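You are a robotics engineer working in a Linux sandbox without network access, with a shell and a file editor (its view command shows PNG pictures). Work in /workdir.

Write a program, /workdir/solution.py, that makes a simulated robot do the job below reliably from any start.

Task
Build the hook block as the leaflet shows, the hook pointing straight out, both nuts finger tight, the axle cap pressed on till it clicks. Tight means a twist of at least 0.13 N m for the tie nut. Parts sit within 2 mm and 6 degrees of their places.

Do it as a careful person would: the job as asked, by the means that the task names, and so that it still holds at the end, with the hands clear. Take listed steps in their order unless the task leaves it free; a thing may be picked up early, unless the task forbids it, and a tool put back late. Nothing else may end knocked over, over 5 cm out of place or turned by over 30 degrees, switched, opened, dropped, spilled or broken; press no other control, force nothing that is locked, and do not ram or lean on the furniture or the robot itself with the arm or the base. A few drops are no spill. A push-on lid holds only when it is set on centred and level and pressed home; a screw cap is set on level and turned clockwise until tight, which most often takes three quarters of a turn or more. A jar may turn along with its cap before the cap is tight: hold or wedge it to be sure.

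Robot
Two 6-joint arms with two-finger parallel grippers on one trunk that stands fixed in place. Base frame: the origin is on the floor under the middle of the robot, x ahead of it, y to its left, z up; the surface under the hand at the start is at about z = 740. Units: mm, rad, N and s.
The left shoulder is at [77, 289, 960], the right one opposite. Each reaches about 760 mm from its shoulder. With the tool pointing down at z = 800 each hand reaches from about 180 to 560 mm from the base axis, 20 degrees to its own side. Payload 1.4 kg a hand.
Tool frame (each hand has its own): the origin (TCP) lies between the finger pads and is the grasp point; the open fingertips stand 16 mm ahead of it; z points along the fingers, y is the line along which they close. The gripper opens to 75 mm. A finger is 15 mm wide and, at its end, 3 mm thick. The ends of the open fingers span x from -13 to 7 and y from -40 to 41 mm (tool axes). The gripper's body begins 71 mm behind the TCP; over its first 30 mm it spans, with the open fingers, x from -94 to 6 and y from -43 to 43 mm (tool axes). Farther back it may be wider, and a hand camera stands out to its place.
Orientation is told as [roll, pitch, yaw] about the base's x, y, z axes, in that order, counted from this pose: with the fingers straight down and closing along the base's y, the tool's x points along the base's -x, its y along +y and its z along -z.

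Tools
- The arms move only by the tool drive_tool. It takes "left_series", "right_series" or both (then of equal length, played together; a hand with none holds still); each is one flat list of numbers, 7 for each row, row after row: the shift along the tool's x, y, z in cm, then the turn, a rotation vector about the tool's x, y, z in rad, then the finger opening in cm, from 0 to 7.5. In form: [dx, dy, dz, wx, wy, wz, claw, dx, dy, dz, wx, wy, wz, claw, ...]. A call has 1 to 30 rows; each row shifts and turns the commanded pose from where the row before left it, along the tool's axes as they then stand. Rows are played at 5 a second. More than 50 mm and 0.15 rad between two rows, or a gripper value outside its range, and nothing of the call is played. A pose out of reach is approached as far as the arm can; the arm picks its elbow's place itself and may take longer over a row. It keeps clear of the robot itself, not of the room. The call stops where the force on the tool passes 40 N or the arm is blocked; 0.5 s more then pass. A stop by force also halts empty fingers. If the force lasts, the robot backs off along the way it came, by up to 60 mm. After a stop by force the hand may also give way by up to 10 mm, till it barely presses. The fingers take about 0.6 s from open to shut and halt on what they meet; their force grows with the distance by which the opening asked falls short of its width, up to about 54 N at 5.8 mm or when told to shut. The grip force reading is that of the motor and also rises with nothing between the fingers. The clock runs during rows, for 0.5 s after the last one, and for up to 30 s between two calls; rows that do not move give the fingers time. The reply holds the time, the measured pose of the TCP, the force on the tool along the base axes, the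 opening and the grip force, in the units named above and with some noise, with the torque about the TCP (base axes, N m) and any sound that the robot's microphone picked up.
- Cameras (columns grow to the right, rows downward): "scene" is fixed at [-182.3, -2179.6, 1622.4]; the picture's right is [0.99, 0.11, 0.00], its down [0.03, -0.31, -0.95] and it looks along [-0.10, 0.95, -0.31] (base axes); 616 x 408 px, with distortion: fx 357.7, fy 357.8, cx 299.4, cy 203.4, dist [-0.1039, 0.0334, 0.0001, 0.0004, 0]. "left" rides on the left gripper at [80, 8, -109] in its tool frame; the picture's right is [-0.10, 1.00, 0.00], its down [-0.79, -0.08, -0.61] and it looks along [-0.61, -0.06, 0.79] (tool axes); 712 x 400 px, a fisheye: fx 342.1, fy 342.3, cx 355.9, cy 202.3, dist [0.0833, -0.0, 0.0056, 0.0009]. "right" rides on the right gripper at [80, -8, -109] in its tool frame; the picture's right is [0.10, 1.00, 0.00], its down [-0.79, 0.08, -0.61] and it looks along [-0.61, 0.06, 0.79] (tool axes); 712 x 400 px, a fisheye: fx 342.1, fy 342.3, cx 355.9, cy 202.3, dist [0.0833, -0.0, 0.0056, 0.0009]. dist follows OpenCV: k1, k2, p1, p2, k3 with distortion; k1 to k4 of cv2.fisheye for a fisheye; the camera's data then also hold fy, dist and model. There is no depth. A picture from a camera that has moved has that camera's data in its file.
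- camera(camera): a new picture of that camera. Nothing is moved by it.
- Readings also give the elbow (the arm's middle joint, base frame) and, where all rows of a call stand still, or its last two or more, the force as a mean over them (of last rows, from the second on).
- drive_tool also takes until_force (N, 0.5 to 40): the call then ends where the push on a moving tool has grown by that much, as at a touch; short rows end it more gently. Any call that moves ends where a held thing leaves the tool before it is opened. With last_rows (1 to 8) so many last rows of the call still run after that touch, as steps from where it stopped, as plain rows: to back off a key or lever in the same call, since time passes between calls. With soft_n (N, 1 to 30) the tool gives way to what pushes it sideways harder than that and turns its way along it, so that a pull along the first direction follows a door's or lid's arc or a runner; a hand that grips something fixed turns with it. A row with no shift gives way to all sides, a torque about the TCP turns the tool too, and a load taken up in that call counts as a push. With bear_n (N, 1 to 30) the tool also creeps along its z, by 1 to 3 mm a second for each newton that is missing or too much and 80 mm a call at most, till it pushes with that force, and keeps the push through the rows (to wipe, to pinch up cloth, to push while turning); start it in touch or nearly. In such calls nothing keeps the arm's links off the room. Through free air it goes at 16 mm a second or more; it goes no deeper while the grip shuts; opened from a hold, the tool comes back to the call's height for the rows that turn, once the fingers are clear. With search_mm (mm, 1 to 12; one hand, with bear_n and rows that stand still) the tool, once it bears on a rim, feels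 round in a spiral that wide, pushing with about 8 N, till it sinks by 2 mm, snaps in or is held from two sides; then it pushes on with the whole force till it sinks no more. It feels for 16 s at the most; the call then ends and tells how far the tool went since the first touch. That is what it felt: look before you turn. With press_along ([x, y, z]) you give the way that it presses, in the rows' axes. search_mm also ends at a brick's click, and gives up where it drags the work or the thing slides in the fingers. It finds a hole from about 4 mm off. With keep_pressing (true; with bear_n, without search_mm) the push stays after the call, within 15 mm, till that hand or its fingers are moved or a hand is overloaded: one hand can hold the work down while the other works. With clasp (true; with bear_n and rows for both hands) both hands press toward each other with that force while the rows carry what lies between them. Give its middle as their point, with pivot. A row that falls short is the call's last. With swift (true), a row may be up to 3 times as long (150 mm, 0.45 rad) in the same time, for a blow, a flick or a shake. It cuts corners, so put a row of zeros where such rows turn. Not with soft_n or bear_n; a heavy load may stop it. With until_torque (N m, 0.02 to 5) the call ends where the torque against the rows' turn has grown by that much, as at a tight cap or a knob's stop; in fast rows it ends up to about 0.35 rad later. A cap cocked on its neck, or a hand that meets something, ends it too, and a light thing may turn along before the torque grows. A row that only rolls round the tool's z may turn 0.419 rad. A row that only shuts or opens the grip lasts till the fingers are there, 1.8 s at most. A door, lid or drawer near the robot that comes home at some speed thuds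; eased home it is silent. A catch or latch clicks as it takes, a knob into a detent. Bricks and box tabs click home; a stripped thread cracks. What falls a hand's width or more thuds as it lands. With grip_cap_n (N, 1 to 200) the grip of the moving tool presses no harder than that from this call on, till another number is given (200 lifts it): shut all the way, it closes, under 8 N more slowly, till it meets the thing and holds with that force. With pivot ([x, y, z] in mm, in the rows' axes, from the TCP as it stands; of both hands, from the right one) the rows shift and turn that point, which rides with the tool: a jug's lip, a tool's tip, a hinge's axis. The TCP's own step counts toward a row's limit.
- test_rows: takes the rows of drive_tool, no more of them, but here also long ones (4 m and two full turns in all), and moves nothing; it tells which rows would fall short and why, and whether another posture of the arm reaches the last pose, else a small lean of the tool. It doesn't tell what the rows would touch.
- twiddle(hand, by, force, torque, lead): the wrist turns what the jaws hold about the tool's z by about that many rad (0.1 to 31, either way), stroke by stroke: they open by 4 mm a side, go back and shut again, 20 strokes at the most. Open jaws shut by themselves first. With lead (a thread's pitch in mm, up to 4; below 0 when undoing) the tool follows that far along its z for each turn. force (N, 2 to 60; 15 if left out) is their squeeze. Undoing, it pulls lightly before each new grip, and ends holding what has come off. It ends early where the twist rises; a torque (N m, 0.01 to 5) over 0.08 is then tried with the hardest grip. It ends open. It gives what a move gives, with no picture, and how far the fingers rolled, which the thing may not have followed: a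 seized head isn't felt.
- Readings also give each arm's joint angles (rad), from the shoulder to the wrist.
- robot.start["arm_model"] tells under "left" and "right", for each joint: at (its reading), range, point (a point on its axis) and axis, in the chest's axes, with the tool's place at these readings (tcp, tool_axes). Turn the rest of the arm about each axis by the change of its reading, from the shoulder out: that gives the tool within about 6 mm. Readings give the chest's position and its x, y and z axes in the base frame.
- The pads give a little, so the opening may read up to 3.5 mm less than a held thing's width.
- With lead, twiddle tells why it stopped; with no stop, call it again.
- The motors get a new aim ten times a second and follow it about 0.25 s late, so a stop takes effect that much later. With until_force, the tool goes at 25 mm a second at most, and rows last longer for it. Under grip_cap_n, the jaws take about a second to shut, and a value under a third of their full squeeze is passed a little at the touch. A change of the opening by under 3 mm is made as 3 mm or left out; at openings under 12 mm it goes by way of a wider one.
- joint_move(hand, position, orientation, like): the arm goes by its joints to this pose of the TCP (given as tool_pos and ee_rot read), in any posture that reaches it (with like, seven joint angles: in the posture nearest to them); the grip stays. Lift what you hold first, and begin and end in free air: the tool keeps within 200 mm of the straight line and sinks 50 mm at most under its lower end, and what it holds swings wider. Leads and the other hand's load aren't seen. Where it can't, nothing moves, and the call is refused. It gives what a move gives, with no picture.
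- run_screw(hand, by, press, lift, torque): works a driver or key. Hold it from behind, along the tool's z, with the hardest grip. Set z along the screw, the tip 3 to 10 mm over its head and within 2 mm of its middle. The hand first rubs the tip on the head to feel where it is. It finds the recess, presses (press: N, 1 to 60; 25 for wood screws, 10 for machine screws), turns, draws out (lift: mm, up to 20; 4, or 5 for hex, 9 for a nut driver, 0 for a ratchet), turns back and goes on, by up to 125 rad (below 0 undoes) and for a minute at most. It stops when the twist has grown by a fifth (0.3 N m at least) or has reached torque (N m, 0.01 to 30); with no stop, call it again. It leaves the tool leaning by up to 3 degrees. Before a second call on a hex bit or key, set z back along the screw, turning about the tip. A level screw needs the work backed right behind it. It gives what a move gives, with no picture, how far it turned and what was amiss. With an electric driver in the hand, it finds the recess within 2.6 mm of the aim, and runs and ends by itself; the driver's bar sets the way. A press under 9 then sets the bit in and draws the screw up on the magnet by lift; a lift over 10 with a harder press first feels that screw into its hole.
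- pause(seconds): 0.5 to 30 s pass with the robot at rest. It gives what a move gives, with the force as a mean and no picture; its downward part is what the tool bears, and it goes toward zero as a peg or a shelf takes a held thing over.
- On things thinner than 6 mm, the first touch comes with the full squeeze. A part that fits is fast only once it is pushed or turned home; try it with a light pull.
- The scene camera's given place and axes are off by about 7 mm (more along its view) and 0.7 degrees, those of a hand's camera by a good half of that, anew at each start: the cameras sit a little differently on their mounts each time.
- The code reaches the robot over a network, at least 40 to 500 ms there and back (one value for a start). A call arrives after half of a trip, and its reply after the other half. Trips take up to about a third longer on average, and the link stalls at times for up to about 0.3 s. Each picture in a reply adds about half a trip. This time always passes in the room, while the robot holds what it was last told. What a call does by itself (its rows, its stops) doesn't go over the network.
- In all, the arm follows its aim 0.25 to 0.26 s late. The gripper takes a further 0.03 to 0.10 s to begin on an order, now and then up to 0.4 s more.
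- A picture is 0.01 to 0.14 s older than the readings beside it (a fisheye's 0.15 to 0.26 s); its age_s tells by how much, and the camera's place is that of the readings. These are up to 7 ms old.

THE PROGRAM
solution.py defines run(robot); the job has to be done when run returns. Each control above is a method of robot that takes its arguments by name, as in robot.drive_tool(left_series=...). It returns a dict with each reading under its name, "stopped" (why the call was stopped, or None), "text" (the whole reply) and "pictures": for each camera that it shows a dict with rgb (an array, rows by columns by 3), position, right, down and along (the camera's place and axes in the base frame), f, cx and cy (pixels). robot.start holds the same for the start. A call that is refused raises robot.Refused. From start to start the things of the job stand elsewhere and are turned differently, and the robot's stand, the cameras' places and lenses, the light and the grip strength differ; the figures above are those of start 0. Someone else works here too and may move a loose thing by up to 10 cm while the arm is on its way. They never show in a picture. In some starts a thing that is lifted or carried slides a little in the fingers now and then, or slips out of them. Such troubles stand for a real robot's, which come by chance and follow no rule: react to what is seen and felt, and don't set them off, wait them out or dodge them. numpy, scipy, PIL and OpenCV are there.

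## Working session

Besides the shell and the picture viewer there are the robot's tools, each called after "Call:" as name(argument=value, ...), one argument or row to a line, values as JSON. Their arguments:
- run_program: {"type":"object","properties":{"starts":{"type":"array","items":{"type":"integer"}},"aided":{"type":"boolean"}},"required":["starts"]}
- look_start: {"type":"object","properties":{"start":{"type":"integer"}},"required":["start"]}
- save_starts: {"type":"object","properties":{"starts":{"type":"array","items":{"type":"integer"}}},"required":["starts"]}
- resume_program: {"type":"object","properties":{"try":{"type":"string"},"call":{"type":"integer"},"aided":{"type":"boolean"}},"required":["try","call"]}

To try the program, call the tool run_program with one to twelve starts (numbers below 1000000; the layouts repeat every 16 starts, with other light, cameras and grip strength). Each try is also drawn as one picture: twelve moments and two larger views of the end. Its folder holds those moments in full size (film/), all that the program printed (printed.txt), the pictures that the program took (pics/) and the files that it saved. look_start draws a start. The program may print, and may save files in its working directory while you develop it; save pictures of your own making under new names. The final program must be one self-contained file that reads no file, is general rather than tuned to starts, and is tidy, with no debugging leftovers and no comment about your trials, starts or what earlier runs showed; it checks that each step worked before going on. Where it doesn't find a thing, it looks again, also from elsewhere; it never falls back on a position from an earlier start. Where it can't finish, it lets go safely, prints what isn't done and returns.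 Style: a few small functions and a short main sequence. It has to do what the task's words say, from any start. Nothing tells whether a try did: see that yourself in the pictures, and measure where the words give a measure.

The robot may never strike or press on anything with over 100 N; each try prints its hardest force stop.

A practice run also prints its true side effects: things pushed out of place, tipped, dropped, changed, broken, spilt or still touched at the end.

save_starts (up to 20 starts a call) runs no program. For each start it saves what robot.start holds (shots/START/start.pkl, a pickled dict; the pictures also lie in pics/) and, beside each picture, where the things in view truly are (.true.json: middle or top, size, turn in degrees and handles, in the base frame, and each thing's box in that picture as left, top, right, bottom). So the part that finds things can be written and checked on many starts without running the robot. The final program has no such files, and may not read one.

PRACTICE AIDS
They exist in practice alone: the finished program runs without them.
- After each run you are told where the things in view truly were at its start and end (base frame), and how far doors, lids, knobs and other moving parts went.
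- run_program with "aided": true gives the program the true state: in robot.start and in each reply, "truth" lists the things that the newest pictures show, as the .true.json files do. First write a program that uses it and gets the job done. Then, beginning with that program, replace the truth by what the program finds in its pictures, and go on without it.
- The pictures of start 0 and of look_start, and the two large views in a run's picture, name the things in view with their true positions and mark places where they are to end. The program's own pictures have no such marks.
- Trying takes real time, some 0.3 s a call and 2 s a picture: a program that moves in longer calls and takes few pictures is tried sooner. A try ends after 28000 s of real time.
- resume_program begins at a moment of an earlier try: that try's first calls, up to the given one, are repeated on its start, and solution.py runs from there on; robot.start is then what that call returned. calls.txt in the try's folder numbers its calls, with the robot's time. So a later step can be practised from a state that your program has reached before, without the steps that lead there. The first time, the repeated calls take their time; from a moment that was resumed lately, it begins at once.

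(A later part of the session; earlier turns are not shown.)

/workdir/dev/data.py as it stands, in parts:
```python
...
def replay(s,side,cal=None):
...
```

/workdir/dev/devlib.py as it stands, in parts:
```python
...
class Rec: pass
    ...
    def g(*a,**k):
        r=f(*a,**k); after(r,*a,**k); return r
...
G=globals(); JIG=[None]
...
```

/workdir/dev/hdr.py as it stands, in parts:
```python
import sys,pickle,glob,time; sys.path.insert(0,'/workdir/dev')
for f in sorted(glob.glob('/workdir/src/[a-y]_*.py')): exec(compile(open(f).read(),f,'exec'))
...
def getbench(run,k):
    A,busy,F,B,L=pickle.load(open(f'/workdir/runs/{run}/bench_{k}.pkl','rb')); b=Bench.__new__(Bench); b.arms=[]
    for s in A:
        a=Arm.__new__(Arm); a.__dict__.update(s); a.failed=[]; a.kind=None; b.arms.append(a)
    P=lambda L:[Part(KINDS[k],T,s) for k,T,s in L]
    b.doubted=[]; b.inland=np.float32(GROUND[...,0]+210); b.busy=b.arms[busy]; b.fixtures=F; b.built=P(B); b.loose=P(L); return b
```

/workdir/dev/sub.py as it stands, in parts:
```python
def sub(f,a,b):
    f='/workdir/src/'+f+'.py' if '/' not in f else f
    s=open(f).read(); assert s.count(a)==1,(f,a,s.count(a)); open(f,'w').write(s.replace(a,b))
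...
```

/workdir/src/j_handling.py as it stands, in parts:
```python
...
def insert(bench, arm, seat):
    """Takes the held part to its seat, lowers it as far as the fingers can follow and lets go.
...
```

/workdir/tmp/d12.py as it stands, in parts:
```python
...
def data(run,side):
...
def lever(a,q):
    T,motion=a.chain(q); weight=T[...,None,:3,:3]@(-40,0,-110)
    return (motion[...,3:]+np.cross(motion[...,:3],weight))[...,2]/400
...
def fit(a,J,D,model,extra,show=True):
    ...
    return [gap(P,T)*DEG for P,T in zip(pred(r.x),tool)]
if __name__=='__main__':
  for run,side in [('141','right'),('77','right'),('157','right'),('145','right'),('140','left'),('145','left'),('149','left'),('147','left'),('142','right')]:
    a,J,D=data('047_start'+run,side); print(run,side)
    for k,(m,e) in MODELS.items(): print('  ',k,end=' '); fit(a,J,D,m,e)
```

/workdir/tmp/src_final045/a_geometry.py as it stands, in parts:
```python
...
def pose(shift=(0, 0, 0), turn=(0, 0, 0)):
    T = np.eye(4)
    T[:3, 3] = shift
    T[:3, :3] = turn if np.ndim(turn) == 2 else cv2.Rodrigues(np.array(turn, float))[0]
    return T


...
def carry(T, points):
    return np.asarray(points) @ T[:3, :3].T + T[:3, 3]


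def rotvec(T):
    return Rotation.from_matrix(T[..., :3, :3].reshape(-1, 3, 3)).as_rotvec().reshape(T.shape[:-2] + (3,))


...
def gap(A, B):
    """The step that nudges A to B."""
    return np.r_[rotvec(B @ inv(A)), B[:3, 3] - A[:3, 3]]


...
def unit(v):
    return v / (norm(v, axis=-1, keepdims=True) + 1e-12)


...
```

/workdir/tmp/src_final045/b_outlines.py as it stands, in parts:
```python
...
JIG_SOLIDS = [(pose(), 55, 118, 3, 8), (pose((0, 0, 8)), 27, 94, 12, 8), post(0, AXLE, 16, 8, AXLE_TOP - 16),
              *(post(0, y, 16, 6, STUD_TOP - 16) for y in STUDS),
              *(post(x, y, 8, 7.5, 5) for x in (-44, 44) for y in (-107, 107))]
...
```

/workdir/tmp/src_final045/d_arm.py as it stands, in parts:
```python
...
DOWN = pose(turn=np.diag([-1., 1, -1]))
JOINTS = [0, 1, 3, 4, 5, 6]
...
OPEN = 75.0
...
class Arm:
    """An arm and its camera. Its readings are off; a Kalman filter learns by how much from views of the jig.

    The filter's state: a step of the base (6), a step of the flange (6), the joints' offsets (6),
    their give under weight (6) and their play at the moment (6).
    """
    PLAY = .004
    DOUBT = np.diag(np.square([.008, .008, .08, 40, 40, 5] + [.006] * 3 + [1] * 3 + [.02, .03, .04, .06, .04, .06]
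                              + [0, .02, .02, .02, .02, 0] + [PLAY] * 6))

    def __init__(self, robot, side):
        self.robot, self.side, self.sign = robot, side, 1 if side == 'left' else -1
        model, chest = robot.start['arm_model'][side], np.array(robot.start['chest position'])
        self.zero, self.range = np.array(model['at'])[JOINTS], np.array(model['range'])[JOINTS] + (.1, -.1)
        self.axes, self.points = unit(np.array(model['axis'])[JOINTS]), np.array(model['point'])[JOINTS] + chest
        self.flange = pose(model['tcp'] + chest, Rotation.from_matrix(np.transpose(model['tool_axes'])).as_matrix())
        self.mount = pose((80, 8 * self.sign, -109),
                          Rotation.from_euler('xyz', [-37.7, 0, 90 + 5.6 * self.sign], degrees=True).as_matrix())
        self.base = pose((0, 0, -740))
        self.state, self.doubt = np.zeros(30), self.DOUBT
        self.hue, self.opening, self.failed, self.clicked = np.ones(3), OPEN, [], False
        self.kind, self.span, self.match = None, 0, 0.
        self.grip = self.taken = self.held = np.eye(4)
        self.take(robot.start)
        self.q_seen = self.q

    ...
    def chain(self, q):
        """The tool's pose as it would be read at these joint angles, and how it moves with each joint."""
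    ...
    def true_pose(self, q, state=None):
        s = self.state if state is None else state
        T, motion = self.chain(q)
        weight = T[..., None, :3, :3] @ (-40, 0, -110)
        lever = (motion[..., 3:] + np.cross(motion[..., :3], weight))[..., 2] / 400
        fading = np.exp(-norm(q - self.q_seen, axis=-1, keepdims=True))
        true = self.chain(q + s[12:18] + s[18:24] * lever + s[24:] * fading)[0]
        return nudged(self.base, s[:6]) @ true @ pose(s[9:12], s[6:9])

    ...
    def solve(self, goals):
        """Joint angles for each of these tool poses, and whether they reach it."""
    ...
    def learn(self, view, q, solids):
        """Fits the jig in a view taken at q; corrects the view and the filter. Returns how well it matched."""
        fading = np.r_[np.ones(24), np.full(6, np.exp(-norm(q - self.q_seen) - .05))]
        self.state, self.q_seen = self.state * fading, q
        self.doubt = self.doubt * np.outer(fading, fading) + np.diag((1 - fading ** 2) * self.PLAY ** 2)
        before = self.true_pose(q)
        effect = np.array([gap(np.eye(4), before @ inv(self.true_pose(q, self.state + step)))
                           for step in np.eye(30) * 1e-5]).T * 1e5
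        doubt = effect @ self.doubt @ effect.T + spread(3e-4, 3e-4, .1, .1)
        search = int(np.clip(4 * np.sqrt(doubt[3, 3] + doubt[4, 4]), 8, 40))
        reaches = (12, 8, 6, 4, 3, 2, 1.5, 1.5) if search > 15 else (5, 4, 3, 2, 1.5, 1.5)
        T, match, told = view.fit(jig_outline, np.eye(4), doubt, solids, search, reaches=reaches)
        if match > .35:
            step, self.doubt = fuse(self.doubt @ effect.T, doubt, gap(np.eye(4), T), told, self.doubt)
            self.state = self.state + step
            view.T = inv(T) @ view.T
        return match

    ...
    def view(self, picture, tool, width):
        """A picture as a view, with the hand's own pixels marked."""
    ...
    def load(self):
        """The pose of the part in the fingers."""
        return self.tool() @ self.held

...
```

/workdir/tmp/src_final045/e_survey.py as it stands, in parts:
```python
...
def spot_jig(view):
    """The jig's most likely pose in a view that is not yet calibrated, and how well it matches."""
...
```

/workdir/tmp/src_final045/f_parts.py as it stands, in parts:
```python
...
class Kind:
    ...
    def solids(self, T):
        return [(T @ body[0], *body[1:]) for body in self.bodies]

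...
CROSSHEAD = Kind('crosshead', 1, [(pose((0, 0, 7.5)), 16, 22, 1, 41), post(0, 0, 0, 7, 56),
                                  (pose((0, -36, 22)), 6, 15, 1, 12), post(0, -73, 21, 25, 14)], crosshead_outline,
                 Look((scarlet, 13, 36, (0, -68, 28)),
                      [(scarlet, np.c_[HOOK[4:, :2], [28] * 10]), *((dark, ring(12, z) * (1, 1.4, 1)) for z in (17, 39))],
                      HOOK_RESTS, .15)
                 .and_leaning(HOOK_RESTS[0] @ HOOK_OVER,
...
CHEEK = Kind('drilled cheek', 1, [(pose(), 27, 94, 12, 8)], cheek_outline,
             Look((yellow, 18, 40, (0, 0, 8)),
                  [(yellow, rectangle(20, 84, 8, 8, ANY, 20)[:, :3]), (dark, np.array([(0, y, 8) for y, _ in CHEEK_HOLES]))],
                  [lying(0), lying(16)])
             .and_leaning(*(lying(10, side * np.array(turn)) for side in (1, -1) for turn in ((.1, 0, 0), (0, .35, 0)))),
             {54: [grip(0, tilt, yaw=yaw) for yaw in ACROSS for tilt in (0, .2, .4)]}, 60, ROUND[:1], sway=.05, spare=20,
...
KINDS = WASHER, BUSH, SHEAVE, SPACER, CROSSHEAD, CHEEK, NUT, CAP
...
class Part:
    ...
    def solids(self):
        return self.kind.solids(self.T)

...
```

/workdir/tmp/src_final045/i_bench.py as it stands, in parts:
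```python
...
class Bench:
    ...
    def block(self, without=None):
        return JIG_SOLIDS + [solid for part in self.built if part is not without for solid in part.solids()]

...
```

```bash
cd /workdir && cat > tmp/d13.py <<'E'
src=open('/workdir/tmp/d12.py').read().split("if __name__")[0]; exec(src)
def mK(a,q,d,k,e):
    p=q+d+k*lever(a,q); T,M=a.chain(p); 
    dq=np.linalg.solve(M.swapaxes(1,2),np.tile(np.r_[0,0,0,e[:3]],(len(q),1))[...,None])[...,0]
    for _ in range(4):
        T2,M=a.chain(p+dq); G=pose(e[:3])@T; g=np.c_[rotvec(G@inv(T2)),(G-T2)[:,:3,3]]; dq=dq+np.linalg.solve(M.swapaxes(1,2)+0,g[...,None])[...,0].clip(-.2,.2)
    lim=.17+e[3]; return a.chain(p+dq*np.minimum(1,lim/abs(dq).max(1,keepdims=True)))[0]
NULL=np.array([0,-.5,1,-.5,0,0])
def hinge(knots):
    def m(a,q,d,k,e):
        h=np.maximum(0,np.array(knots)-q[:,2:3])@e[3:]
        return pose(e[:3])@a.chain(q+d+k*lever(a,q)+h[:,None]*NULL)[0]
    return m,[30]*3+[.15]*len(knots)
def mE(a,q,d,k,e): return pose(e[:3])@a.chain(q+d+k*lever(a,q)+(np.exp((1-q[:,2:3])/.3)*e[3]+np.exp((1-q[:,2:3])/.6)*e[4])*NULL)[0]
def mR(a,q,d,k,e):
    T=a.chain(q+d+k*lever(a,q))[0]; M=a.chain(q)[1]; w=unit(np.einsum('j,njk->nk',NULL,M)[:,3:])
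    T[:,:3,3]+=e[:3]+w*(np.maximum(0,np.array([1.5,1.25,1.])-q[:,2:3])@e[3:])[:,None]; return T
MODELS=dict(A=MODELS['A'],K=(mK,[30]*3+[.03]),H1=hinge([1.3]),H3=hinge([1.5,1.25,1.]),E=(mE,[30]*3+[.1,.1]),R=(mR,[30]*3+[20]*3))
if __name__=='__main__':
  for run,side in [('141','right'),('77','right'),('157','right'),('145','right'),('140','left'),('145','left'),('142','right')]:
    a,J,D=data('047_start'+run,side); print(run,side)
    for k,(m,e) in MODELS.items(): print('  ',k,end=' '); fit(a,J,D,m,e)
E
python3 tmp/d13.py
```

```text
141 right
   A cost 460 prior 26 n 23 d [-0.005 -0.012  0.079 -0.163 -0.014  0.021] k [-0.001  0.026 -0.064  0.036] e [-6.438 -9.261  2.475]
   K cost 460 prior 26 n 23 d [-0.005 -0.012  0.079 -0.163 -0.014  0.021] k [-0.001  0.026 -0.064  0.036] e [-6.439 -9.261  2.476  0.   ]
   H1 cost 414 prior 29 n 23 d [-0.005 -0.023  0.057 -0.13  -0.015  0.021] k [-0.017  0.047 -0.054  0.041] e [ -6.768 -10.322  -5.139  -0.123]
   H3 cost 327 prior 37 n 23 d [ 0.001 -0.037  0.103 -0.172 -0.016  0.027] k [-0.031  0.051 -0.038  0.036] e [ -3.72  -12.981   3.825  -0.256   0.229  -0.237]
   E cost 362 prior 37 n 23 d [-0.001 -0.067  0.145 -0.177 -0.017  0.025] k [-0.026  0.054 -0.041  0.039] e [ -4.194 -13.009  -3.431   0.051  -0.196]
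   R cost 339 prior 36 n 23 d [ 0.006 -0.04   0.099 -0.167 -0.015  0.026] k [-0.033  0.052 -0.041  0.036] e [ -2.798 -12.096   2.364 -29.435  33.23  -17.094]
77 right
   A cost 412 prior 20 n 20 d [-0.01  -0.045  0.057 -0.139 -0.013  0.018] k [-0.019  0.013 -0.064  0.018] e [-11.314  -5.654  -4.617]
   K cost 412 prior 20 n 20 d [-0.01  -0.045  0.057 -0.139 -0.013  0.018] k [-0.019  0.013 -0.064  0.018] e [-11.314  -5.654  -4.616   0.   ]
   H1 cost 351 prior 20 n 20 d [-0.009 -0.051  0.036 -0.114 -0.013  0.018] k [-0.035  0.03  -0.054  0.017] e [-12.106  -6.3    -9.733  -0.139]
   H3 cost 328 prior 24 n 20 d [-0.006 -0.056  0.061 -0.132 -0.015  0.021] k [-0.038  0.037 -0.05   0.019] e [-9.806 -9.561 -6.875 -0.146  0.044 -0.115]
   E cost 330 prior 23 n 20 d [-0.007 -0.07   0.08  -0.137 -0.014  0.02 ] k [-0.037  0.036 -0.053  0.018] e [-10.607  -8.188  -9.061  -0.02   -0.077]
   R cost 326 prior 24 n 20 d [-0.003 -0.061  0.058 -0.127 -0.015  0.021] k [-0.041  0.039 -0.051  0.019] e [ -9.506  -9.165  -8.084 -17.203  10.445  -3.104]
157 right
   A cost 336 prior 19 n 20 d [-0.005 -0.036  0.092 -0.168 -0.011  0.019] k [-0.015  0.025 -0.054  0.025] e [-8.958 -5.757  4.514]
   K cost 336 prior 19 n 20 d [-0.005 -0.036  0.092 -0.168 -0.011  0.019] k [-0.015  0.025 -0.054  0.025] e [-8.958 -5.757  4.513  0.   ]
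   H1 cost 289 prior 22 n 20 d [-0.005 -0.044  0.066 -0.136 -0.013  0.018] k [-0.03   0.042 -0.046  0.028] e [-9.933 -6.928 -2.694 -0.118]
   H3 cost 227 prior 28 n 20 d [-0.001 -0.051  0.109 -0.174 -0.013  0.023] k [-0.039  0.05  -0.03   0.021] e [-7.652 -9.42   5.807 -0.219  0.173 -0.14 ]
   E cost 252 prior 29 n 20 d [-0.002 -0.08   0.146 -0.18  -0.014  0.022] k [-0.036  0.048 -0.036  0.025] e [-8.07  -9.47  -0.469  0.051 -0.18 ]
   R cost 231 prior 28 n 20 d [ 0.004 -0.054  0.106 -0.17  -0.013  0.022] k [-0.041  0.052 -0.032  0.021] e [ -6.585  -8.578   4.752 -26.636  27.844  -9.921]
145 right
   A cost 168 prior 17 n 26 d [0.008 0.011 0.002 0.117 0.    0.019] k [-0.008  0.006  0.005 -0.023] e [ 44.98  -15.194 -11.049]
   K cost 168 prior 24 n 26 d [-0.01   0.005  0.004  0.118  0.001  0.019] k [-0.01   0.008 -0.001 -0.026] e [ 37.382 -17.21  -11.987   0.059]
   H1 cost 141 prior 16 n 26 d [ 0.007  0.01   0.006  0.113 -0.     0.019] k [-0.004  0.002  0.003 -0.018] e [ 44.469 -16.047 -11.125   0.126]
   H3 cost 139 prior 16 n 26 d [ 0.007  0.012  0.005  0.113 -0.     0.019] k [-0.002  0.001  0.004 -0.019] e [ 44.346 -16.033 -11.02    0.038   0.062   0.   ]
   E cost 140 prior 16 n 26 d [ 0.007  0.011  0.008  0.11  -0.     0.019] k [-0.001 -0.001  0.004 -0.02 ] e [ 44.377 -16.003 -10.794   0.076  -0.041]
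   R cost 139 prior 16 n 26 d [ 0.006  0.011  0.005  0.113 -0.     0.019] k [-0.002  0.001  0.004 -0.019] e [ 44.155 -16.12  -11.03    4.68    6.814   0.   ]
140 left
   A cost 70 prior 12 n 15 d [-0.01   0.008 -0.007  0.081 -0.041 -0.146] k [-0.008 -0.007  0.003 -0.008] e [35.72  -0.324 -7.474]
   K cost 76 prior 15 n 15 d [-0.026  0.003 -0.007  0.08  -0.043 -0.147] k [-0.008 -0.008  0.01  -0.005] e [29.136  4.904 -8.408  0.03 ]
   H1 cost 70 prior 12 n 15 d [-0.01   0.008 -0.006  0.08  -0.041 -0.146] k [-0.007 -0.007  0.002 -0.008] e [35.755 -0.353 -7.335  0.003]
   H3 cost 63 prior 11 n 15 d [-0.013  0.014 -0.007  0.077 -0.041 -0.149] k [-0.002 -0.009 -0.007 -0.007] e [34.641 -0.926 -6.828  0.048 -0.017 -0.075]
   E cost 65 prior 12 n 15 d [-0.012  0.026 -0.036  0.094 -0.041 -0.148] k [-0.004 -0.007 -0.005 -0.008] e [34.64  -1.075 -7.182 -0.046  0.09 ]
   R cost 63 prior 11 n 15 d [-0.014  0.014 -0.007  0.077 -0.041 -0.149] k [-0.002 -0.009 -0.007 -0.007] e [34.364 -0.783 -6.829  6.167 -4.52  -8.527]
145 left
   A cost 81 prior 5 n 22 d [-0.009  0.003  0.007 -0.052 -0.04  -0.032] k [ 0.     0.009 -0.01  -0.011] e [-3.365  7.388 -3.223]
   K cost 81 prior 5 n 22 d [-0.009  0.003  0.007 -0.052 -0.04  -0.032] k [ 0.     0.009 -0.01  -0.011] e [-3.365  7.388 -3.223  0.   ]
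   H1 cost 81 prior 5 n 22 d [-0.01   0.003  0.011 -0.056 -0.04  -0.032] k [ 0.001  0.009 -0.011 -0.011] e [-3.544  7.542 -2.538  0.014]
   H3 cost 80 prior 5 n 22 d [-0.009  0.004  0.007 -0.054 -0.04  -0.032] k [ 0.     0.008 -0.008 -0.011] e [-3.319  7.105 -2.352 -0.009  0.016  0.056]
   E cost 80 prior 5 n 22 d [-0.01   0.002  0.016 -0.059 -0.04  -0.032] k [ 0.001  0.009 -0.009 -0.011] e [-3.499  7.25  -2.059  0.021 -0.023]
   R cost 80 prior 5 n 22 d [-0.009  0.005  0.008 -0.055 -0.04  -0.032] k [ 0.001  0.008 -0.008 -0.011] e [-3.363  7.124 -2.219 -0.973  1.916  6.207]
142 right
   A cost 108 prior 11 n 32 d [ 0.001 -0.003  0.013 -0.009 -0.009  0.01 ] k [-0.011  0.004 -0.011 -0.021] e [20.585 -3.881 -6.001]
   K cost 107 prior 11 n 32 d [-0.001 -0.004  0.013 -0.009 -0.009  0.01 ] k [-0.012  0.004 -0.012 -0.022] e [19.719 -4.135 -6.049  0.003]
   H1 cost 107 prior 12 n 32 d [ 0.001 -0.004  0.013 -0.008 -0.008  0.01 ] k [-0.012  0.005 -0.011 -0.021] e [20.728 -3.865 -6.274 -0.004]
   H3 cost 106 prior 12 n 32 d [ 0.001 -0.004  0.012 -0.008 -0.008  0.01 ] k [-0.012  0.004 -0.009 -0.022] e [20.667 -3.772 -5.927 -0.003 -0.007  0.066]
   E cost 106 prior 11 n 32 d [ 0.     0.002  0.01  -0.009 -0.008  0.01 ] k [-0.008  0.003 -0.015 -0.019] e [20.542 -3.729 -5.362 -0.006  0.016]
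   R cost 106 prior 12 n 32 d [ 0.    -0.004  0.012 -0.008 -0.008  0.01 ] k [-0.012  0.004 -0.009 -0.022] e [20.561 -3.802 -5.954 -0.542 -0.385  6.577]
```

```bash
cd /workdir && cat > tmp/d14.py <<'E'
src=open('/workdir/tmp/d13.py').read().split("if __name__")[0].replace("exec(src)","exec(src.replace('np.zeros(len(sig))','np.where(sig>0,X0[:len(sig)]/(sig+1e-12),0)').replace('[.008,.008,.01,1,1,1]','[.002,.002,.01,1,1,1]'))"); exec(src)
for run,side,d4 in [('141','right',-.115),('77','right',-.115),('157','right',-.115),('145','right',.115),('140','left',.08),('142','right',0)]:
    a,J,D=data('047_start'+run,side); print(run,side)
    for e0 in (240*d4,330*d4):
        X0=np.zeros(40); X0[15]=d4; X0[24]=e0
        for k in 'K',: print('  ',k,end=' '); G=fit(a,J,D,*MODELS[k])
    if run=='141':
        for d,g in zip(D,G): print(d[0],d[1][:12].ljust(12),d[2].round(2),g.round(1))
E
python3 tmp/d14.py
```

```text
Traceback (most recent call last):
  File "/workdir/tmp/d14.py", line 1, in <module>
    src=open('/workdir/tmp/d13.py').read().split("if __name__")[0].replace("exec(src)","exec(src.replace('np.zeros(len(sig))','np.where(sig>0,X0[:len(sig)]/(sig+1e-12),0)').replace('[.008,.008,.01,1,1,1]','[.002,.002,.01,1,1,1]'))"); exec(src)
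                                                                                                                                                                                                                                          ~~~~^^^^^
  File "<string>", line 1
    src=open('/workdir/tmp/d12.py').read().split("
                                                 ^
SyntaxError: unterminated string literal (detected at line 1)
```

```bash
cd /workdir && python3 - <<'E'
s=open('tmp/d12.py').read().split("if __name__")[0].replace('np.zeros(len(sig))','np.where(sig>0,X0[:len(sig)]/(sig+1e-12),0)').replace('[.008,.008,.01,1,1,1]','[.002,.002,.01,1,1,1]')
s+=''.join(open('tmp/d13.py').read().split("\nif __name__")[0].splitlines(True)[1:])
open('tmp/kinlib.py','w').write(s+'\n')
E
sed -i '1s/.*/exec(open("\/workdir\/tmp\/kinlib.py").read())/' tmp/d14.py; python3 tmp/d14.py
```

```text
141 right
   K cost 150 prior 31 n 23 d [-0.006 -0.011  0.052 -0.159 -0.006  0.024] k [-0.018  0.017 -0.009  0.004] e [-21.709  -3.106  11.953  -0.078]
   K cost 150 prior 31 n 23 d [-0.006 -0.011  0.052 -0.159 -0.006  0.024] k [-0.018  0.017 -0.009  0.004] e [-21.709  -3.106  11.953  -0.078]
13 survey       [-0.29  0.34  1.56  1.24  1.57 -0.29] [-0.1 -0.4 -0.  -1.   2.   0.2]
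15 survey       [0.52 0.77 1.04 1.45 1.57 1.37] [-0.1 -0.2  0.2 -0.1  0.8 -1. ]
17 survey       [0.57 0.59 1.43 0.9  1.59 0.03] [-0.1 -0.2 -0.2 -0.3  0.2 -0.2]
19 survey       [ 0.63  0.73  1.11  1.42  1.58 -1.32] [-0.1 -0.  -0.2  0.7  0.4 -0.5]
289 align washer [ 0.59  0.84  1.15  0.83  1.48 -0.2 ] [-0.2 -0.   0.  -1.1  0.6  0.7]
294 align washer [ 0.59  0.83  1.25  0.72  1.48 -0.19] [-0.2 -0.2  0.  -0.5 -0.2  0.7]
307 inspect wash [0.6  0.89 0.92 1.32 1.65 0.57] [-0.  -0.1 -0.2  0.1 -0.8 -0.2]
319 align spacer [ 0.6   0.92  0.88  1.45  1.56 -1.78] [-0.2 -0.1 -0.  -1.3  1.1 -1.4]
324 align spacer [ 0.6   0.91  0.96  1.4   1.57 -1.78] [-0.1 -0.1 -0.1 -0.4  0.2 -0.2]
341 inspect spac [0.51 0.9  0.89 1.34 1.64 0.48] [-0.1 -0.   0.1 -0.4  0.2 -0.3]
386 sound crossh [ 0.4   0.86  1.22  1.1   1.39 -1.18] [ 0.  -0.  -0.1  0.3 -0.2  0.4]
389 sound crossh [ 0.41  0.88  1.26  1.05  1.39 -1.18] [ 0.1 -0.  -0.1  0.9 -0.5  0.9]
392 align crossh [ 0.44  0.88  1.18  1.13  1.39 -1.16] [-0.2 -0.  -0.1  0.4 -0.7  0.4]
397 align crossh [ 0.44  0.92  1.19  1.09  1.4  -1.16] [ 0.1 -0.  -0.1  0.4 -0.6  0.6]
416 inspect cros [0.44 0.85 1.   1.27 1.63 0.41] [ 0.  -0.  -0.1  0.2 -0.9 -0.3]
451 peek drilled [ 0.58  0.71  1.35  0.99  1.26 -0.98] [-0.1 -0.5  0.3  0.  -0.6 -1.7]
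551 peek drilled [ 0.64  0.84  1.11  1.19  1.41 -0.94] [-0.  -0.2 -0.1 -0.2 -0.9 -0.9]
588 peek drilled [ 0.64  0.81  1.16  1.16  1.43 -0.95] [-0.1 -0.1  0.4 -1.  -0.2 -1.1]
711 peek drilled [ 0.58  0.73  1.29  1.02  1.24 -0.97] [ 0.2 -0.5  0.6 -1.2  1.6 -2.1]
813 align nut    [ 0.48  0.78  1.21  0.95  1.37 -0.55] [-0.2 -0.3  0.  -0.4 -0.2  0.7]
818 align nut    [ 0.49  0.8   1.26  0.88  1.36 -0.55] [-0.1 -0.2  0.1 -0.9  0.7  0.7]
829 enter nut    [ 0.49  0.8   1.29  0.83  1.35 -0.55] [ 0.1 -0.4  0.   0.1  0.4  2. ]
897 align nut    [ 0.5   0.78  1.32  0.78  1.36 -0.55] [-0.3 -0.2  0.1 -0.6  0.9  0.8]
77 right
   K cost 113 prior 22 n 20 d [-0.007 -0.033  0.059 -0.159 -0.005  0.023] k [-0.029  0.016 -0.013 -0.012] e [-22.192  -1.884   9.138  -0.071]
   K cost 113 prior 22 n 20 d [-0.007 -0.033  0.059 -0.159 -0.005  0.023] k [-0.029  0.016 -0.013 -0.012] e [-22.192  -1.884   9.138  -0.071]
157 right
   K cost 93 prior 23 n 20 d [-0.002 -0.029  0.066 -0.158 -0.006  0.023] k [-0.026  0.026 -0.015 -0.005] e [-20.671  -3.536  10.143  -0.08 ]
   K cost 357 prior 31 n 20 d [-0.004 -0.048  0.096 -0.168 -0.008  0.019] k [-0.024  0.029 -0.052  0.022] e [-11.01   -2.695   5.436   0.   ]
145 right
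   K cost 244 prior 65 n 26 d [-0.004 -0.006  0.005  0.113  0.006  0.02 ] k [-0.018 -0.003 -0.002 -0.034] e [ 34.395 -10.882  -8.992   0.054]
   K cost 244 prior 65 n 26 d [-0.004 -0.006  0.005  0.113  0.006  0.02 ] k [-0.018 -0.003 -0.002 -0.034] e [ 34.395 -10.882  -8.992   0.054]
140 left
   K cost 123 prior 40 n 15 d [-0.02  -0.016 -0.002  0.081 -0.04  -0.147] k [-0.021 -0.005  0.01   0.003] e [25.759  2.525 -7.121  0.019]
   K cost 123 prior 41 n 15 d [-0.019 -0.015 -0.003  0.081 -0.04  -0.148] k [-0.02  -0.006  0.011  0.003] e [25.822  2.673 -7.086  0.019]
142 right
   K cost 165 prior 39 n 32 d [ 0.    -0.036  0.023 -0.008 -0.007  0.009] k [-0.026  0.008 -0.013 -0.025] e [11.178 -5.067 -6.214  0.   ]
   K cost 165 prior 39 n 32 d [ 0.    -0.036  0.023 -0.008 -0.007  0.009] k [-0.026  0.008 -0.013 -0.025] e [11.178 -5.067 -6.214  0.   ]
```

```bash
cd /workdir && sed -i 's/\[.002,.002,.01,1,1,1\]/[.008,.008,.01,1,1,1]/' tmp/kinlib.py && cat > tmp/d15.py <<'E'
exec(open("/workdir/tmp/kinlib.py").read())
def lin(f,n,s):
    def m(a,q,d,k,e):
        T=a.chain(q+d+k*lever(a,q))[0]; T[:,:3,3]+=e[:3]+f(q[:,2:3])@e[3:].reshape(-1,3); return T
    return m,[30]*3+[s]*3*n
M=dict(A=MODELS['A'],lin=lin(lambda x:x-1.3,1,15),hin=lin(lambda x:np.maximum(0,1.5-x),1,15),cos=lin(lambda x:np.cos(x),1,15),cos2=lin(lambda x:np.cos(np.minimum(x,1.57))**2,1,15),two=lin(lambda x:np.maximum(0,(1.6,1.15)-x),2,15))
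for run,side,d4 in [('141','right',-.115),('77','right',-.115),('157','right',-.115),('145','right',.115),('140','left',.08),('142','right',0)]:
    a,J,D=data('047_start'+run,side); print(run,side)
    X0=np.zeros(40); X0[15]=d4; X0[24]=240*d4
    for k in M: print('  ',k,end=' '); G=fit(a,J,D,*M[k])
E
python3 tmp/d15.py
```

```text
141 right
   A cost 460 prior 26 n 23 d [-0.005 -0.012  0.079 -0.163 -0.014  0.021] k [-0.001  0.026 -0.064  0.036] e [-6.439 -9.261  2.476]
   lin cost 122 prior 12 n 23 d [ 0.    -0.012 -0.012 -0.088 -0.015  0.027] k [-0.01   0.021 -0.018 -0.007] e [-14.813 -15.932 -13.315 -19.084  -5.18    9.474]
   hin cost 123 prior 12 n 23 d [-0.001 -0.011 -0.016 -0.084 -0.014  0.026] k [-0.011  0.021 -0.019 -0.006] e [-18.555 -15.953 -12.153  19.719   5.572  -9.645]
   cos cost 123 prior 12 n 23 d [ 0.001 -0.012 -0.008 -0.092 -0.015  0.027] k [-0.01   0.02  -0.017 -0.007] e [-20.355 -17.797  -9.617  20.673   5.508 -10.558]
   cos2 cost 146 prior 16 n 23 d [-0.003 -0.009 -0.026 -0.072 -0.014  0.023] k [-0.011  0.024 -0.029 -0.005] e [-16.265 -13.431 -16.214  27.702   8.158 -12.651]
   two cost 118 prior 11 n 23 d [ 0.001 -0.008 -0.017 -0.086 -0.014  0.027] k [-0.007  0.016 -0.02  -0.003] e [-21.444 -16.681  -9.773  18.582   2.913 -11.772   0.921   4.754   3.89 ]
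77 right
   A cost 412 prior 20 n 20 d [-0.01  -0.045  0.057 -0.139 -0.013  0.018] k [-0.019  0.013 -0.064  0.018] e [-11.314  -5.654  -4.616]
   lin cost 117 prior 12 n 20 d [ 0.    -0.031  0.006 -0.099 -0.013  0.027] k [-0.019  0.019 -0.024 -0.019] e [-17.387 -13.502 -11.697 -18.885  -2.289   9.644]
   hin cost 114 prior 12 n 20 d [-0.    -0.031  0.003 -0.097 -0.013  0.027] k [-0.019  0.019 -0.023 -0.019] e [-21.045 -13.152 -10.096  19.383   2.376  -9.734]
   cos cost 123 prior 12 n 20 d [ 0.    -0.032  0.008 -0.102 -0.013  0.027] k [-0.018  0.018 -0.023 -0.018] e [-22.728 -14.469  -8.341  20.17    2.59  -10.646]
   cos2 cost 108 prior 16 n 20 d [-0.002 -0.027 -0.007 -0.087 -0.012  0.025] k [-0.019  0.022 -0.027 -0.022] e [-19.063 -10.817 -13.359  29.138   2.709 -13.207]
   two cost 100 prior 13 n 20 d [-0.001 -0.034  0.005 -0.094 -0.013  0.026] k [-0.02   0.023 -0.024 -0.02 ] e [-20.691 -13.744 -11.192  14.326   4.966  -7.839  10.878  -6.136  -4.016]
157 right
   A cost 336 prior 19 n 20 d [-0.005 -0.036  0.092 -0.168 -0.011  0.019] k [-0.015  0.025 -0.054  0.025] e [-8.958 -5.757  4.514]
   lin cost 95 prior 11 n 20 d [ 0.001 -0.03   0.012 -0.1   -0.013  0.025] k [-0.021  0.025 -0.021 -0.013] e [-15.618 -12.728  -9.764 -17.253  -5.194   7.765]
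   hin cost 94 prior 12 n 20 d [-0.    -0.029  0.008 -0.097 -0.012  0.024] k [-0.021  0.025 -0.021 -0.013] e [-19.139 -12.722  -8.791  17.823   5.477  -7.937]
   cos cost 94 prior 12 n 20 d [ 0.001 -0.031  0.015 -0.103 -0.013  0.025] k [-0.021  0.025 -0.02  -0.013] e [-20.517 -14.444  -6.757  18.604   5.499  -8.523]
   cos2 cost 116 prior 14 n 20 d [-0.003 -0.029 -0.001 -0.086 -0.012  0.022] k [-0.021  0.026 -0.029 -0.01 ] e [-17.254 -10.732 -12.279  25.456   8.364 -10.949]
   two cost 90 prior 11 n 20 d [ 0.002 -0.028  0.009 -0.1   -0.012  0.026] k [-0.022  0.025 -0.021 -0.01 ] e [-20.705 -12.901  -6.834  18.788   2.473  -7.077  -3.394   6.247  -1.054]
145 right
   A cost 168 prior 17 n 26 d [0.008 0.011 0.002 0.117 0.    0.019] k [-0.008  0.006  0.005 -0.023] e [ 44.98  -15.194 -11.049]
   lin cost 160 prior 16 n 26 d [ 0.005  0.013  0.007  0.105 -0.     0.017] k [-0.01   0.003 -0.003 -0.021] e [ 43.551 -15.03   -7.334   1.177   0.893  -1.843]
   hin cost 143 prior 16 n 26 d [ 0.007  0.013  0.005  0.113 -0.001  0.019] k [ 0.    -0.     0.009 -0.018] e [ 44.344 -16.542 -10.895  -3.697  -3.904  -2.39 ]
   cos cost 160 prior 16 n 26 d [ 0.005  0.013  0.006  0.106 -0.     0.017] k [-0.009  0.003 -0.003 -0.021] e [ 43.905 -14.823  -7.974  -1.19   -0.945   1.847]
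   cos2 cost 143 prior 16 n 26 d [ 0.007  0.011  0.006  0.113 -0.001  0.019] k [-0.001  0.001  0.008 -0.018] e [ 44.368 -16.464 -10.94   -8.629  -8.26   -4.887]
   two cost 145 prior 16 n 26 d [ 0.007  0.016  0.005  0.112 -0.     0.019] k [ 0.002 -0.     0.008 -0.018] e [ 44.538 -16.211 -10.408  -2.869  -3.361  -1.748   0.      0.      0.   ]
140 left
   A cost 70 prior 12 n 15 d [-0.01   0.008 -0.007  0.081 -0.041 -0.146] k [-0.008 -0.007  0.003 -0.008] e [35.72  -0.324 -7.474]
   lin cost 64 prior 11 n 15 d [-0.011  0.017 -0.004  0.072 -0.043 -0.147] k [ 0.001 -0.011  0.002 -0.005] e [34.574  2.097 -5.385 -0.08  -2.418  0.426]
   hin cost 64 prior 11 n 15 d [-0.011  0.016 -0.003  0.072 -0.043 -0.147] k [-0.    -0.011  0.003 -0.006] e [34.722  1.529 -5.457  0.126  2.378 -0.42 ]
   cos cost 63 prior 11 n 15 d [-0.012  0.018 -0.003  0.07  -0.043 -0.148] k [ 0.002 -0.012  0.002 -0.005] e [34.437  1.401 -4.885 -0.129  2.994 -0.526]
   cos2 cost 66 prior 12 n 15 d [-0.011  0.01  -0.009  0.081 -0.042 -0.147] k [-0.005 -0.007  0.005 -0.006] e [34.882  1.543 -7.385  1.674  1.144 -0.212]
   two cost 53 prior 12 n 15 d [-0.014  0.017 -0.008  0.074 -0.044 -0.149] k [ 0.001 -0.011 -0.006  0.001] e [32.398  2.232 -5.128 -0.053  5.873 -3.767  0.659 -7.49   7.137]
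142 right
   A cost 108 prior 11 n 32 d [ 0.001 -0.003  0.013 -0.009 -0.009  0.01 ] k [-0.011  0.004 -0.011 -0.021] e [20.585 -3.881 -6.001]
   lin cost 107 prior 11 n 32 d [ 0.    -0.004  0.017 -0.012 -0.008  0.01 ] k [-0.012  0.004 -0.015 -0.019] e [20.654 -3.225 -5.162  0.812  0.031 -0.12 ]
   hin cost 106 prior 12 n 32 d [ 0.001 -0.007  0.012 -0.007 -0.008  0.01 ] k [-0.016  0.006 -0.009 -0.021] e [20.64  -3.866 -6.555  0.681  0.24   0.834]
   cos cost 106 prior 11 n 32 d [ 0.    -0.004  0.017 -0.012 -0.008  0.01 ] k [-0.012  0.004 -0.015 -0.019] e [20.993 -3.152 -5.25  -0.887  0.058  0.089]
   cos2 cost 106 prior 11 n 32 d [ 0.001 -0.004  0.012 -0.009 -0.009  0.01 ] k [-0.013  0.005 -0.009 -0.021] e [19.967 -4.402 -6.067  0.824 -0.717  1.164]
   two cost 93 prior 11 n 32 d [-0.001 -0.008  0.015 -0.011 -0.009  0.009] k [-0.015  0.003 -0.011 -0.015] e [20.275 -4.549 -5.481 -0.79   2.448  0.769  2.038 -7.899 -0.569]
```

```bash
cd /workdir && cat dev/sub.py; cat src/i_bench.py; grep -n "learn(\|\.doubt\|DOUBT\|\.state" src/*.py | grep -v "^src/d_arm"; ls runs | sed 's/_start.*//' | sort -u | tr '\n' ' '; du -sh runs; ls runs/04[1-7]*/log.pkl | wc -l
```

```text
def sub(f,a,b):
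    f='/workdir/src/'+f+'.py' if '/' not in f else f
    s=open(f).read(); assert s.count(a)==1,(f,a,s.count(a)); open(f,'w').write(s.replace(a,b))
def between(f,a,z,b):
    f='/workdir/src/'+f+'.py' if '/' not in f else f
    s=open(f).read(); i=s.index(a); j=s.index(z,i) if z else len(s); open(f,'w').write(s[:i]+b+s[j:])
# ---------------------------------------------------------------- the bench

class Bench:
    """The two arms and what is known of the things on the table."""

    def __init__(self, robot):
        self.arms = [Arm(robot, 'right'), Arm(robot, 'left')]
        self.busy = self.arms[1]
        self.fixtures, self.built, self.loose, self.doubted, self.inland = [], [], [], [], None

    def survey(self):
        views = [view for arm in self.arms for view in calibrate(self.use(arm))]
        self.fixtures, self.inland = find_leaflet(views), find_table(views)
        self.notice(views)
        self.fixtures += find_rests(views, self.solids())
        self.fixtures += [(raised(part.T, -part.T[2, 3]), 16, 75, 2, 13) for part in self.loose
                          if part.kind is CHEEK and part.T[2, 3] > 8]

    def use(self, arm):
        """Moves the other arm out of the way."""
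        if self.busy is not arm:
            self.busy.park()
            self.busy = arm
        return arm

    def block(self, without=None):
        return JIG_SOLIDS + [solid for part in self.built if part is not without for solid in part.solids()]

    def solids(self, without=None):
        """Everything on the table, but for a part or a kind of parts."""
        others = [part for part in self.loose if without not in (part, part.kind)]
        return self.block(without) + self.fixtures + [solid for part in others for solid in part.solids()]

    def awkward(self, arm, part):
        """A cost for taking this part now: washers that lie on things go first, then parts close to the block."""
        raised_washers = [other for other in self.loose if other.kind is WASHER and other.T[2, 3] > 3]
        if part.kind is WASHER:
            cost = 5 * (len(raised_washers) > 0) * (part not in raised_washers)
        else:
            cost = sum(20 * (distance_to(part.solids()[0], other.T[:3, 3]) < 19) for other in raised_washers)
        return cost + .3 * (arm is not self.busy) + min(3, norm(part.T[:2, 3] - (60, AXLE)) / 50)

    def notice(self, views, lost=None):
        """Brings the list of loose parts up to date. Sightings at doubted places count for less."""
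        solids = self.block() + self.fixtures[:1]
        placed = [Part(CHEEK, pose((0, 0, 8))), *self.built]
        found = [part for part in find_parts(views, solids, lost, (True, vacant(JIG_SOLIDS + self.fixtures)))
                 if not part.sunken() and not any(map(part.same_as, placed))]
        for part in found:
            part.score *= .7 ** sum(map(part.same_as, self.doubted))
        kept = [part for part in self.loose if not any(map(part.same_as, found)) and not gone(part, views, solids)]
        ranked = sorted(found + kept, key=lambda part: -part.score)
        self.loose = [part for kind in KINDS for part in [part for part in ranked if part.kind is kind][:self.left(kind)]]

    def doubt(self, part):
        """Forgets a part that is not there or cannot be reached."""
        self.loose = [other for other in self.loose if other is not part]
        self.doubted.append(part)

    def left(self, kind):
        return kind.count - sum(part.kind is kind for part in self.built)

    def known(self, kind, least=SURE):
        return sum(part.kind is kind and part.score > least for part in self.loose)

    def search(self, kind):
        """Looks over the table, from ever new places, until all parts of this kind are known, or at least one."""
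        for lift, yaw in TOURS:
            for arm in sorted(self.arms, key=lambda arm: arm is not self.busy):
                if self.known(kind) == self.left(kind):
                    return
                self.notice([self.use(arm).look() for _ in tour(self.use(arm), lift, yaw)], kind)
            if self.known(kind):
                return
        if not self.known(kind, 0):
            raise Trouble(f'no {kind.name} was found')


src/e_survey.py:56:        arm.learn(arm.view(picture, arm.tool(q, reading), OPEN), q, JIG_SOLIDS)
src/e_survey.py:61:        arm.learn(arm.view(shots[-1][0], arm.tool(), OPEN), arm.q, JIG_SOLIDS)
src/e_survey.py:62:    arm.doubt = arm.DOUBT / 4
src/e_survey.py:64:        arm.learn(arm.view(picture, arm.tool(q, reading), OPEN), q, JIG_SOLIDS)
src/g_finding.py:36:                tries += [match(view, Part(kind, poses[k], look=look), look.doubt(), solids) for k in best]
src/g_finding.py:43:    T, doubt, scores = part.T, part.look.doubt(), []
src/g_finding.py:83:    scores = [match(view, part, part.look.doubt(), solids).score for view in views if in_sight(view, part, solids)]
src/i_bench.py:9:        self.fixtures, self.built, self.loose, self.doubted, self.inland = [], [], [], [], None
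src/i_bench.py:50:            part.score *= .7 ** sum(map(part.same_as, self.doubted))
src/i_bench.py:58:        self.doubted.append(part)
src/j_handling.py:15:        bench.doubt(part)
src/j_handling.py:64:    arm.learn(view, arm.q, bench.block() + arm.kind.solids(arm.load()))
src/j_handling.py:140:    arm.doubt = arm.doubt + arm.DOUBT / 100
src/j_handling.py:210:        arm.learn(view, arm.q, bench.block() + seat.kind.solids(seat.pose()))
src/j_handling.py:227:    arm.learn(arm.look(), arm.q, bench.block() + part.solids())
src/k_fastening.py:33:    arm.learn(view, arm.q, bench.block())
src/y_steps.py:14:        bench.doubt(move.part)
002 003 004 005 006 007 008 009 010 011 012 013 014 015 016 017 018 019 020 021 022 023 024 025 026 027 028 029 030 031 032 033 034 035 036 037 038 039 040 041 042 043 044 045 046 047 15G	runs
47
```

```bash
cd /workdir && cp -r src tmp/src_ed13 && cat > tmp/ed14.py <<'E'
import sys; sys.path.insert(0,'/workdir/dev')
from sub import *
sub('d_arm','''    their give under weight (6) and their play at the moment (6).''','''    their give under weight (6), a shift that grows as the elbow straightens (3) and their play at the moment (6).''')
sub('d_arm','''+ [0, .02, .02, .02, .02, 0] + [PLAY] * 6))''','''+ [0, .02, .02, .02, .02, 0] + [10, 4, 5] + [PLAY] * 6))''')
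sub('d_arm','np.zeros(30), self.DOUBT','np.zeros(33), self.DOUBT')
sub('d_arm','''s[24:] * fading)[0]
''','''s[27:] * fading)[0]
        true[..., :3, 3] += s[24:27] * np.maximum(0, 1.5 - q[..., 2:3])
''')
sub('d_arm','np.r_[np.ones(24), np.full','np.r_[np.ones(27), np.full')
sub('d_arm','np.eye(30) * 1e-5','np.eye(33) * 1e-5')
E
python3 tmp/ed14.py
cat > dev/replay.py <<'E'
# replay.py RUN 'sx,sy,sz' ... : replays the calibration filter on a logged run; prints prediction errors
exec(open('/workdir/dev/hdr.py').read())
import hashlib
run=sys.argv[1]; variants=[eval(v) for v in sys.argv[2:]]
LOG,VS=pickle.load(open(f'/workdir/runs/{run}/log.pkl','rb'))
trace=open(f'/workdir/runs/{run}/trace.txt').read()
marks=[int(trace.split(f'CHECKPOINT {i} call ')[1].split()[0]) for i in range(15) if f'CHECKPOINT {i} call ' in trace]
blocks=[getbench(run,k).block() for k in range(len(marks))]
jig=[t for d in VS for t in (d['truth'] or []) if t['name']=='studded cheek'][0]; J=np.array([*jig['centre'][:2],740.]); JT=pose(J,(0,0,np.radians(jig['yaw']+90)))
D0=Arm.DOUBT.copy(); RES={}
for side in('right','left'):
    old=[a for a in getbench(run,0).arms if a.side==side][0]; snaps=[]; last=None
    for c in LOG:
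        if side+'_joint angles' in c[4]: last=c[4]
        if c[2]=='camera' and c[3]['camera']==side:
            snaps.append((c[1],np.array(last[side+'_joint angles'])[JOINTS],pose(last[side+'_tool_pos'],Rotation.from_euler('xyz',last[side+'_ee_rot']).as_matrix())@DOWN))
    U={}
    for d in VS:
        if d['side']==side: U.setdefault(hashlib.md5(d['picture']['rgb']).digest(),[]).append(d)
    U=list(U.values()); assert len(U)==len(snaps),(len(U),len(snaps))
    arms=[]
    for v in variants:
        a=Arm.__new__(Arm); a.__dict__.update(old.__dict__); D=D0.copy(); D[24:27,24:27]=np.diag(np.square(v[:3])); a.DOUBT=a.doubt=D; a.state=np.zeros(33); a.q_seen=snaps[0][1]; arms.append(a)
    def pic(k): p=dict(U[k][0]['picture']); p['rgb']=cv2.imdecode(p['rgb'],1); return p
    P=[pic(k) for k in range(9)]
    order=np.argsort([-spot_jig(old.view(P[k],U[k][0]['tool'],OPEN))[1] for k in range(6)])
    for a in arms:
        def L(k): n,q,r=snaps[k]; return a.learn(a.view(P[k],a.tool(q,r),OPEN),q,JIG_SOLIDS)
        for k in (*order,6,7,8): L(k)
        a.doubt=a.DOUBT/4
        for k in (7,6,8,*order): L(k)
    for k in range(9,len(U)):
        d=U[k][0]; n,q,r=snaps[k]; tag=d['tag'].split()[0]; block=blocks[max(i for i,m in enumerate(marks) if m<=n)]
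        learns=tag in('align','enter','inspect','peek','sound','straddle','touch')
        if not learns and tag!='locate': continue
        p=pic(k); item=d['item']; truth=None
        if item and tag!='inspect':
            kind=KINDS[item[0]]; c=carry(item[1],(-1.8,-40,28) if kind is CROSSHEAD else (0,0,kind.bodies[0][4]/2)); key=kind.name.split()[-1]
            T=[carry(inv(JT),t['centre']) for t in d['truth'] or [] if (t['name'].split()[-1]==key or t['name'].split()[0]==key in('crosshead','spacer')) and t['name']!='studded cheek']
            if T: truth=min(T,key=lambda t:norm(t-c))
        for i,a in enumerate(arms):
            tool=a.tool(q,r)
            if learns:
                v=a.view(p,tool,d['width'])
                if tag=='peek': a.doubt=a.doubt+a.DOUBT/100*variants[i][3]
                m=a.learn(v,q,block+(KINDS[item[0]].solids(item[1]) if item else []))
                if m>.35 and norm(q-a.__dict__.get('qq',0))>.3: RES.setdefault((side,'jig',i),[]).append(norm(gap(tool,v.T@inv(a.mount))[3:]))
                a.qq=q; cam=v.T
            else: cam=tool@a.mount
            if truth is not None:
                e=truth-carry(cam@inv(d['T']),c)
                if tag=='locate' and norm(e)<30: RES.setdefault((side,'loc',i),[]).append(norm(e))
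                if tag=='align' and kind is CHEEK and item[1][2,3]<90: RES.setdefault((side,'cheek',i),[]).append(norm(e[:2]))
    for what in('jig','loc','cheek'):
        if (side,what,0) in RES: print(run,side.ljust(5),what.ljust(5),'n%2d'%len(RES[side,what,0]),' | '.join('%.1f %4.1f'%(np.mean(RES.get((side,what,i),[0])),np.max(RES.get((side,what,i),[0]))) for i in range(len(arms))),*([a.state[24:27].round(0) for a in arms[1:]] if what=='loc' else []))
E
time python3 dev/replay.py 047_start141 0,0,0,1 10,4,5,1 20,8,10,1 10,4,5,0
```

```text
047_start141 right jig   n20 2.1  6.0 | 1.5  3.2 | 1.5  2.7 | 1.4  3.2
047_start141 right loc   n18 4.2 10.6 | 2.3  4.0 | 2.5  3.9 | 2.1  4.0 [18.  1. -8.] [ 18.   1. -11.] [18.  1. -8.]
047_start141 right cheek n23 7.9  9.6 | 2.6  4.3 | 2.6  4.4 | 2.5  4.1
047_start141 left  jig   n25 0.9  2.0 | 0.9  1.9 | 0.9  1.9 | 0.9  1.6
047_start141 left  loc   n22 1.7  3.3 | 1.9  3.5 | 1.9  3.5 | 1.8  3.2 [-0.  0. -1.] [-0.  0. -1.] [-0.  0. -1.]
047_start141 left  cheek n 2 0.8  0.9 | 1.2  1.2 | 1.3  1.3 | 0.9  0.9
real	0m44.834s
user	0m44.998s
sys	0m0.636s
```

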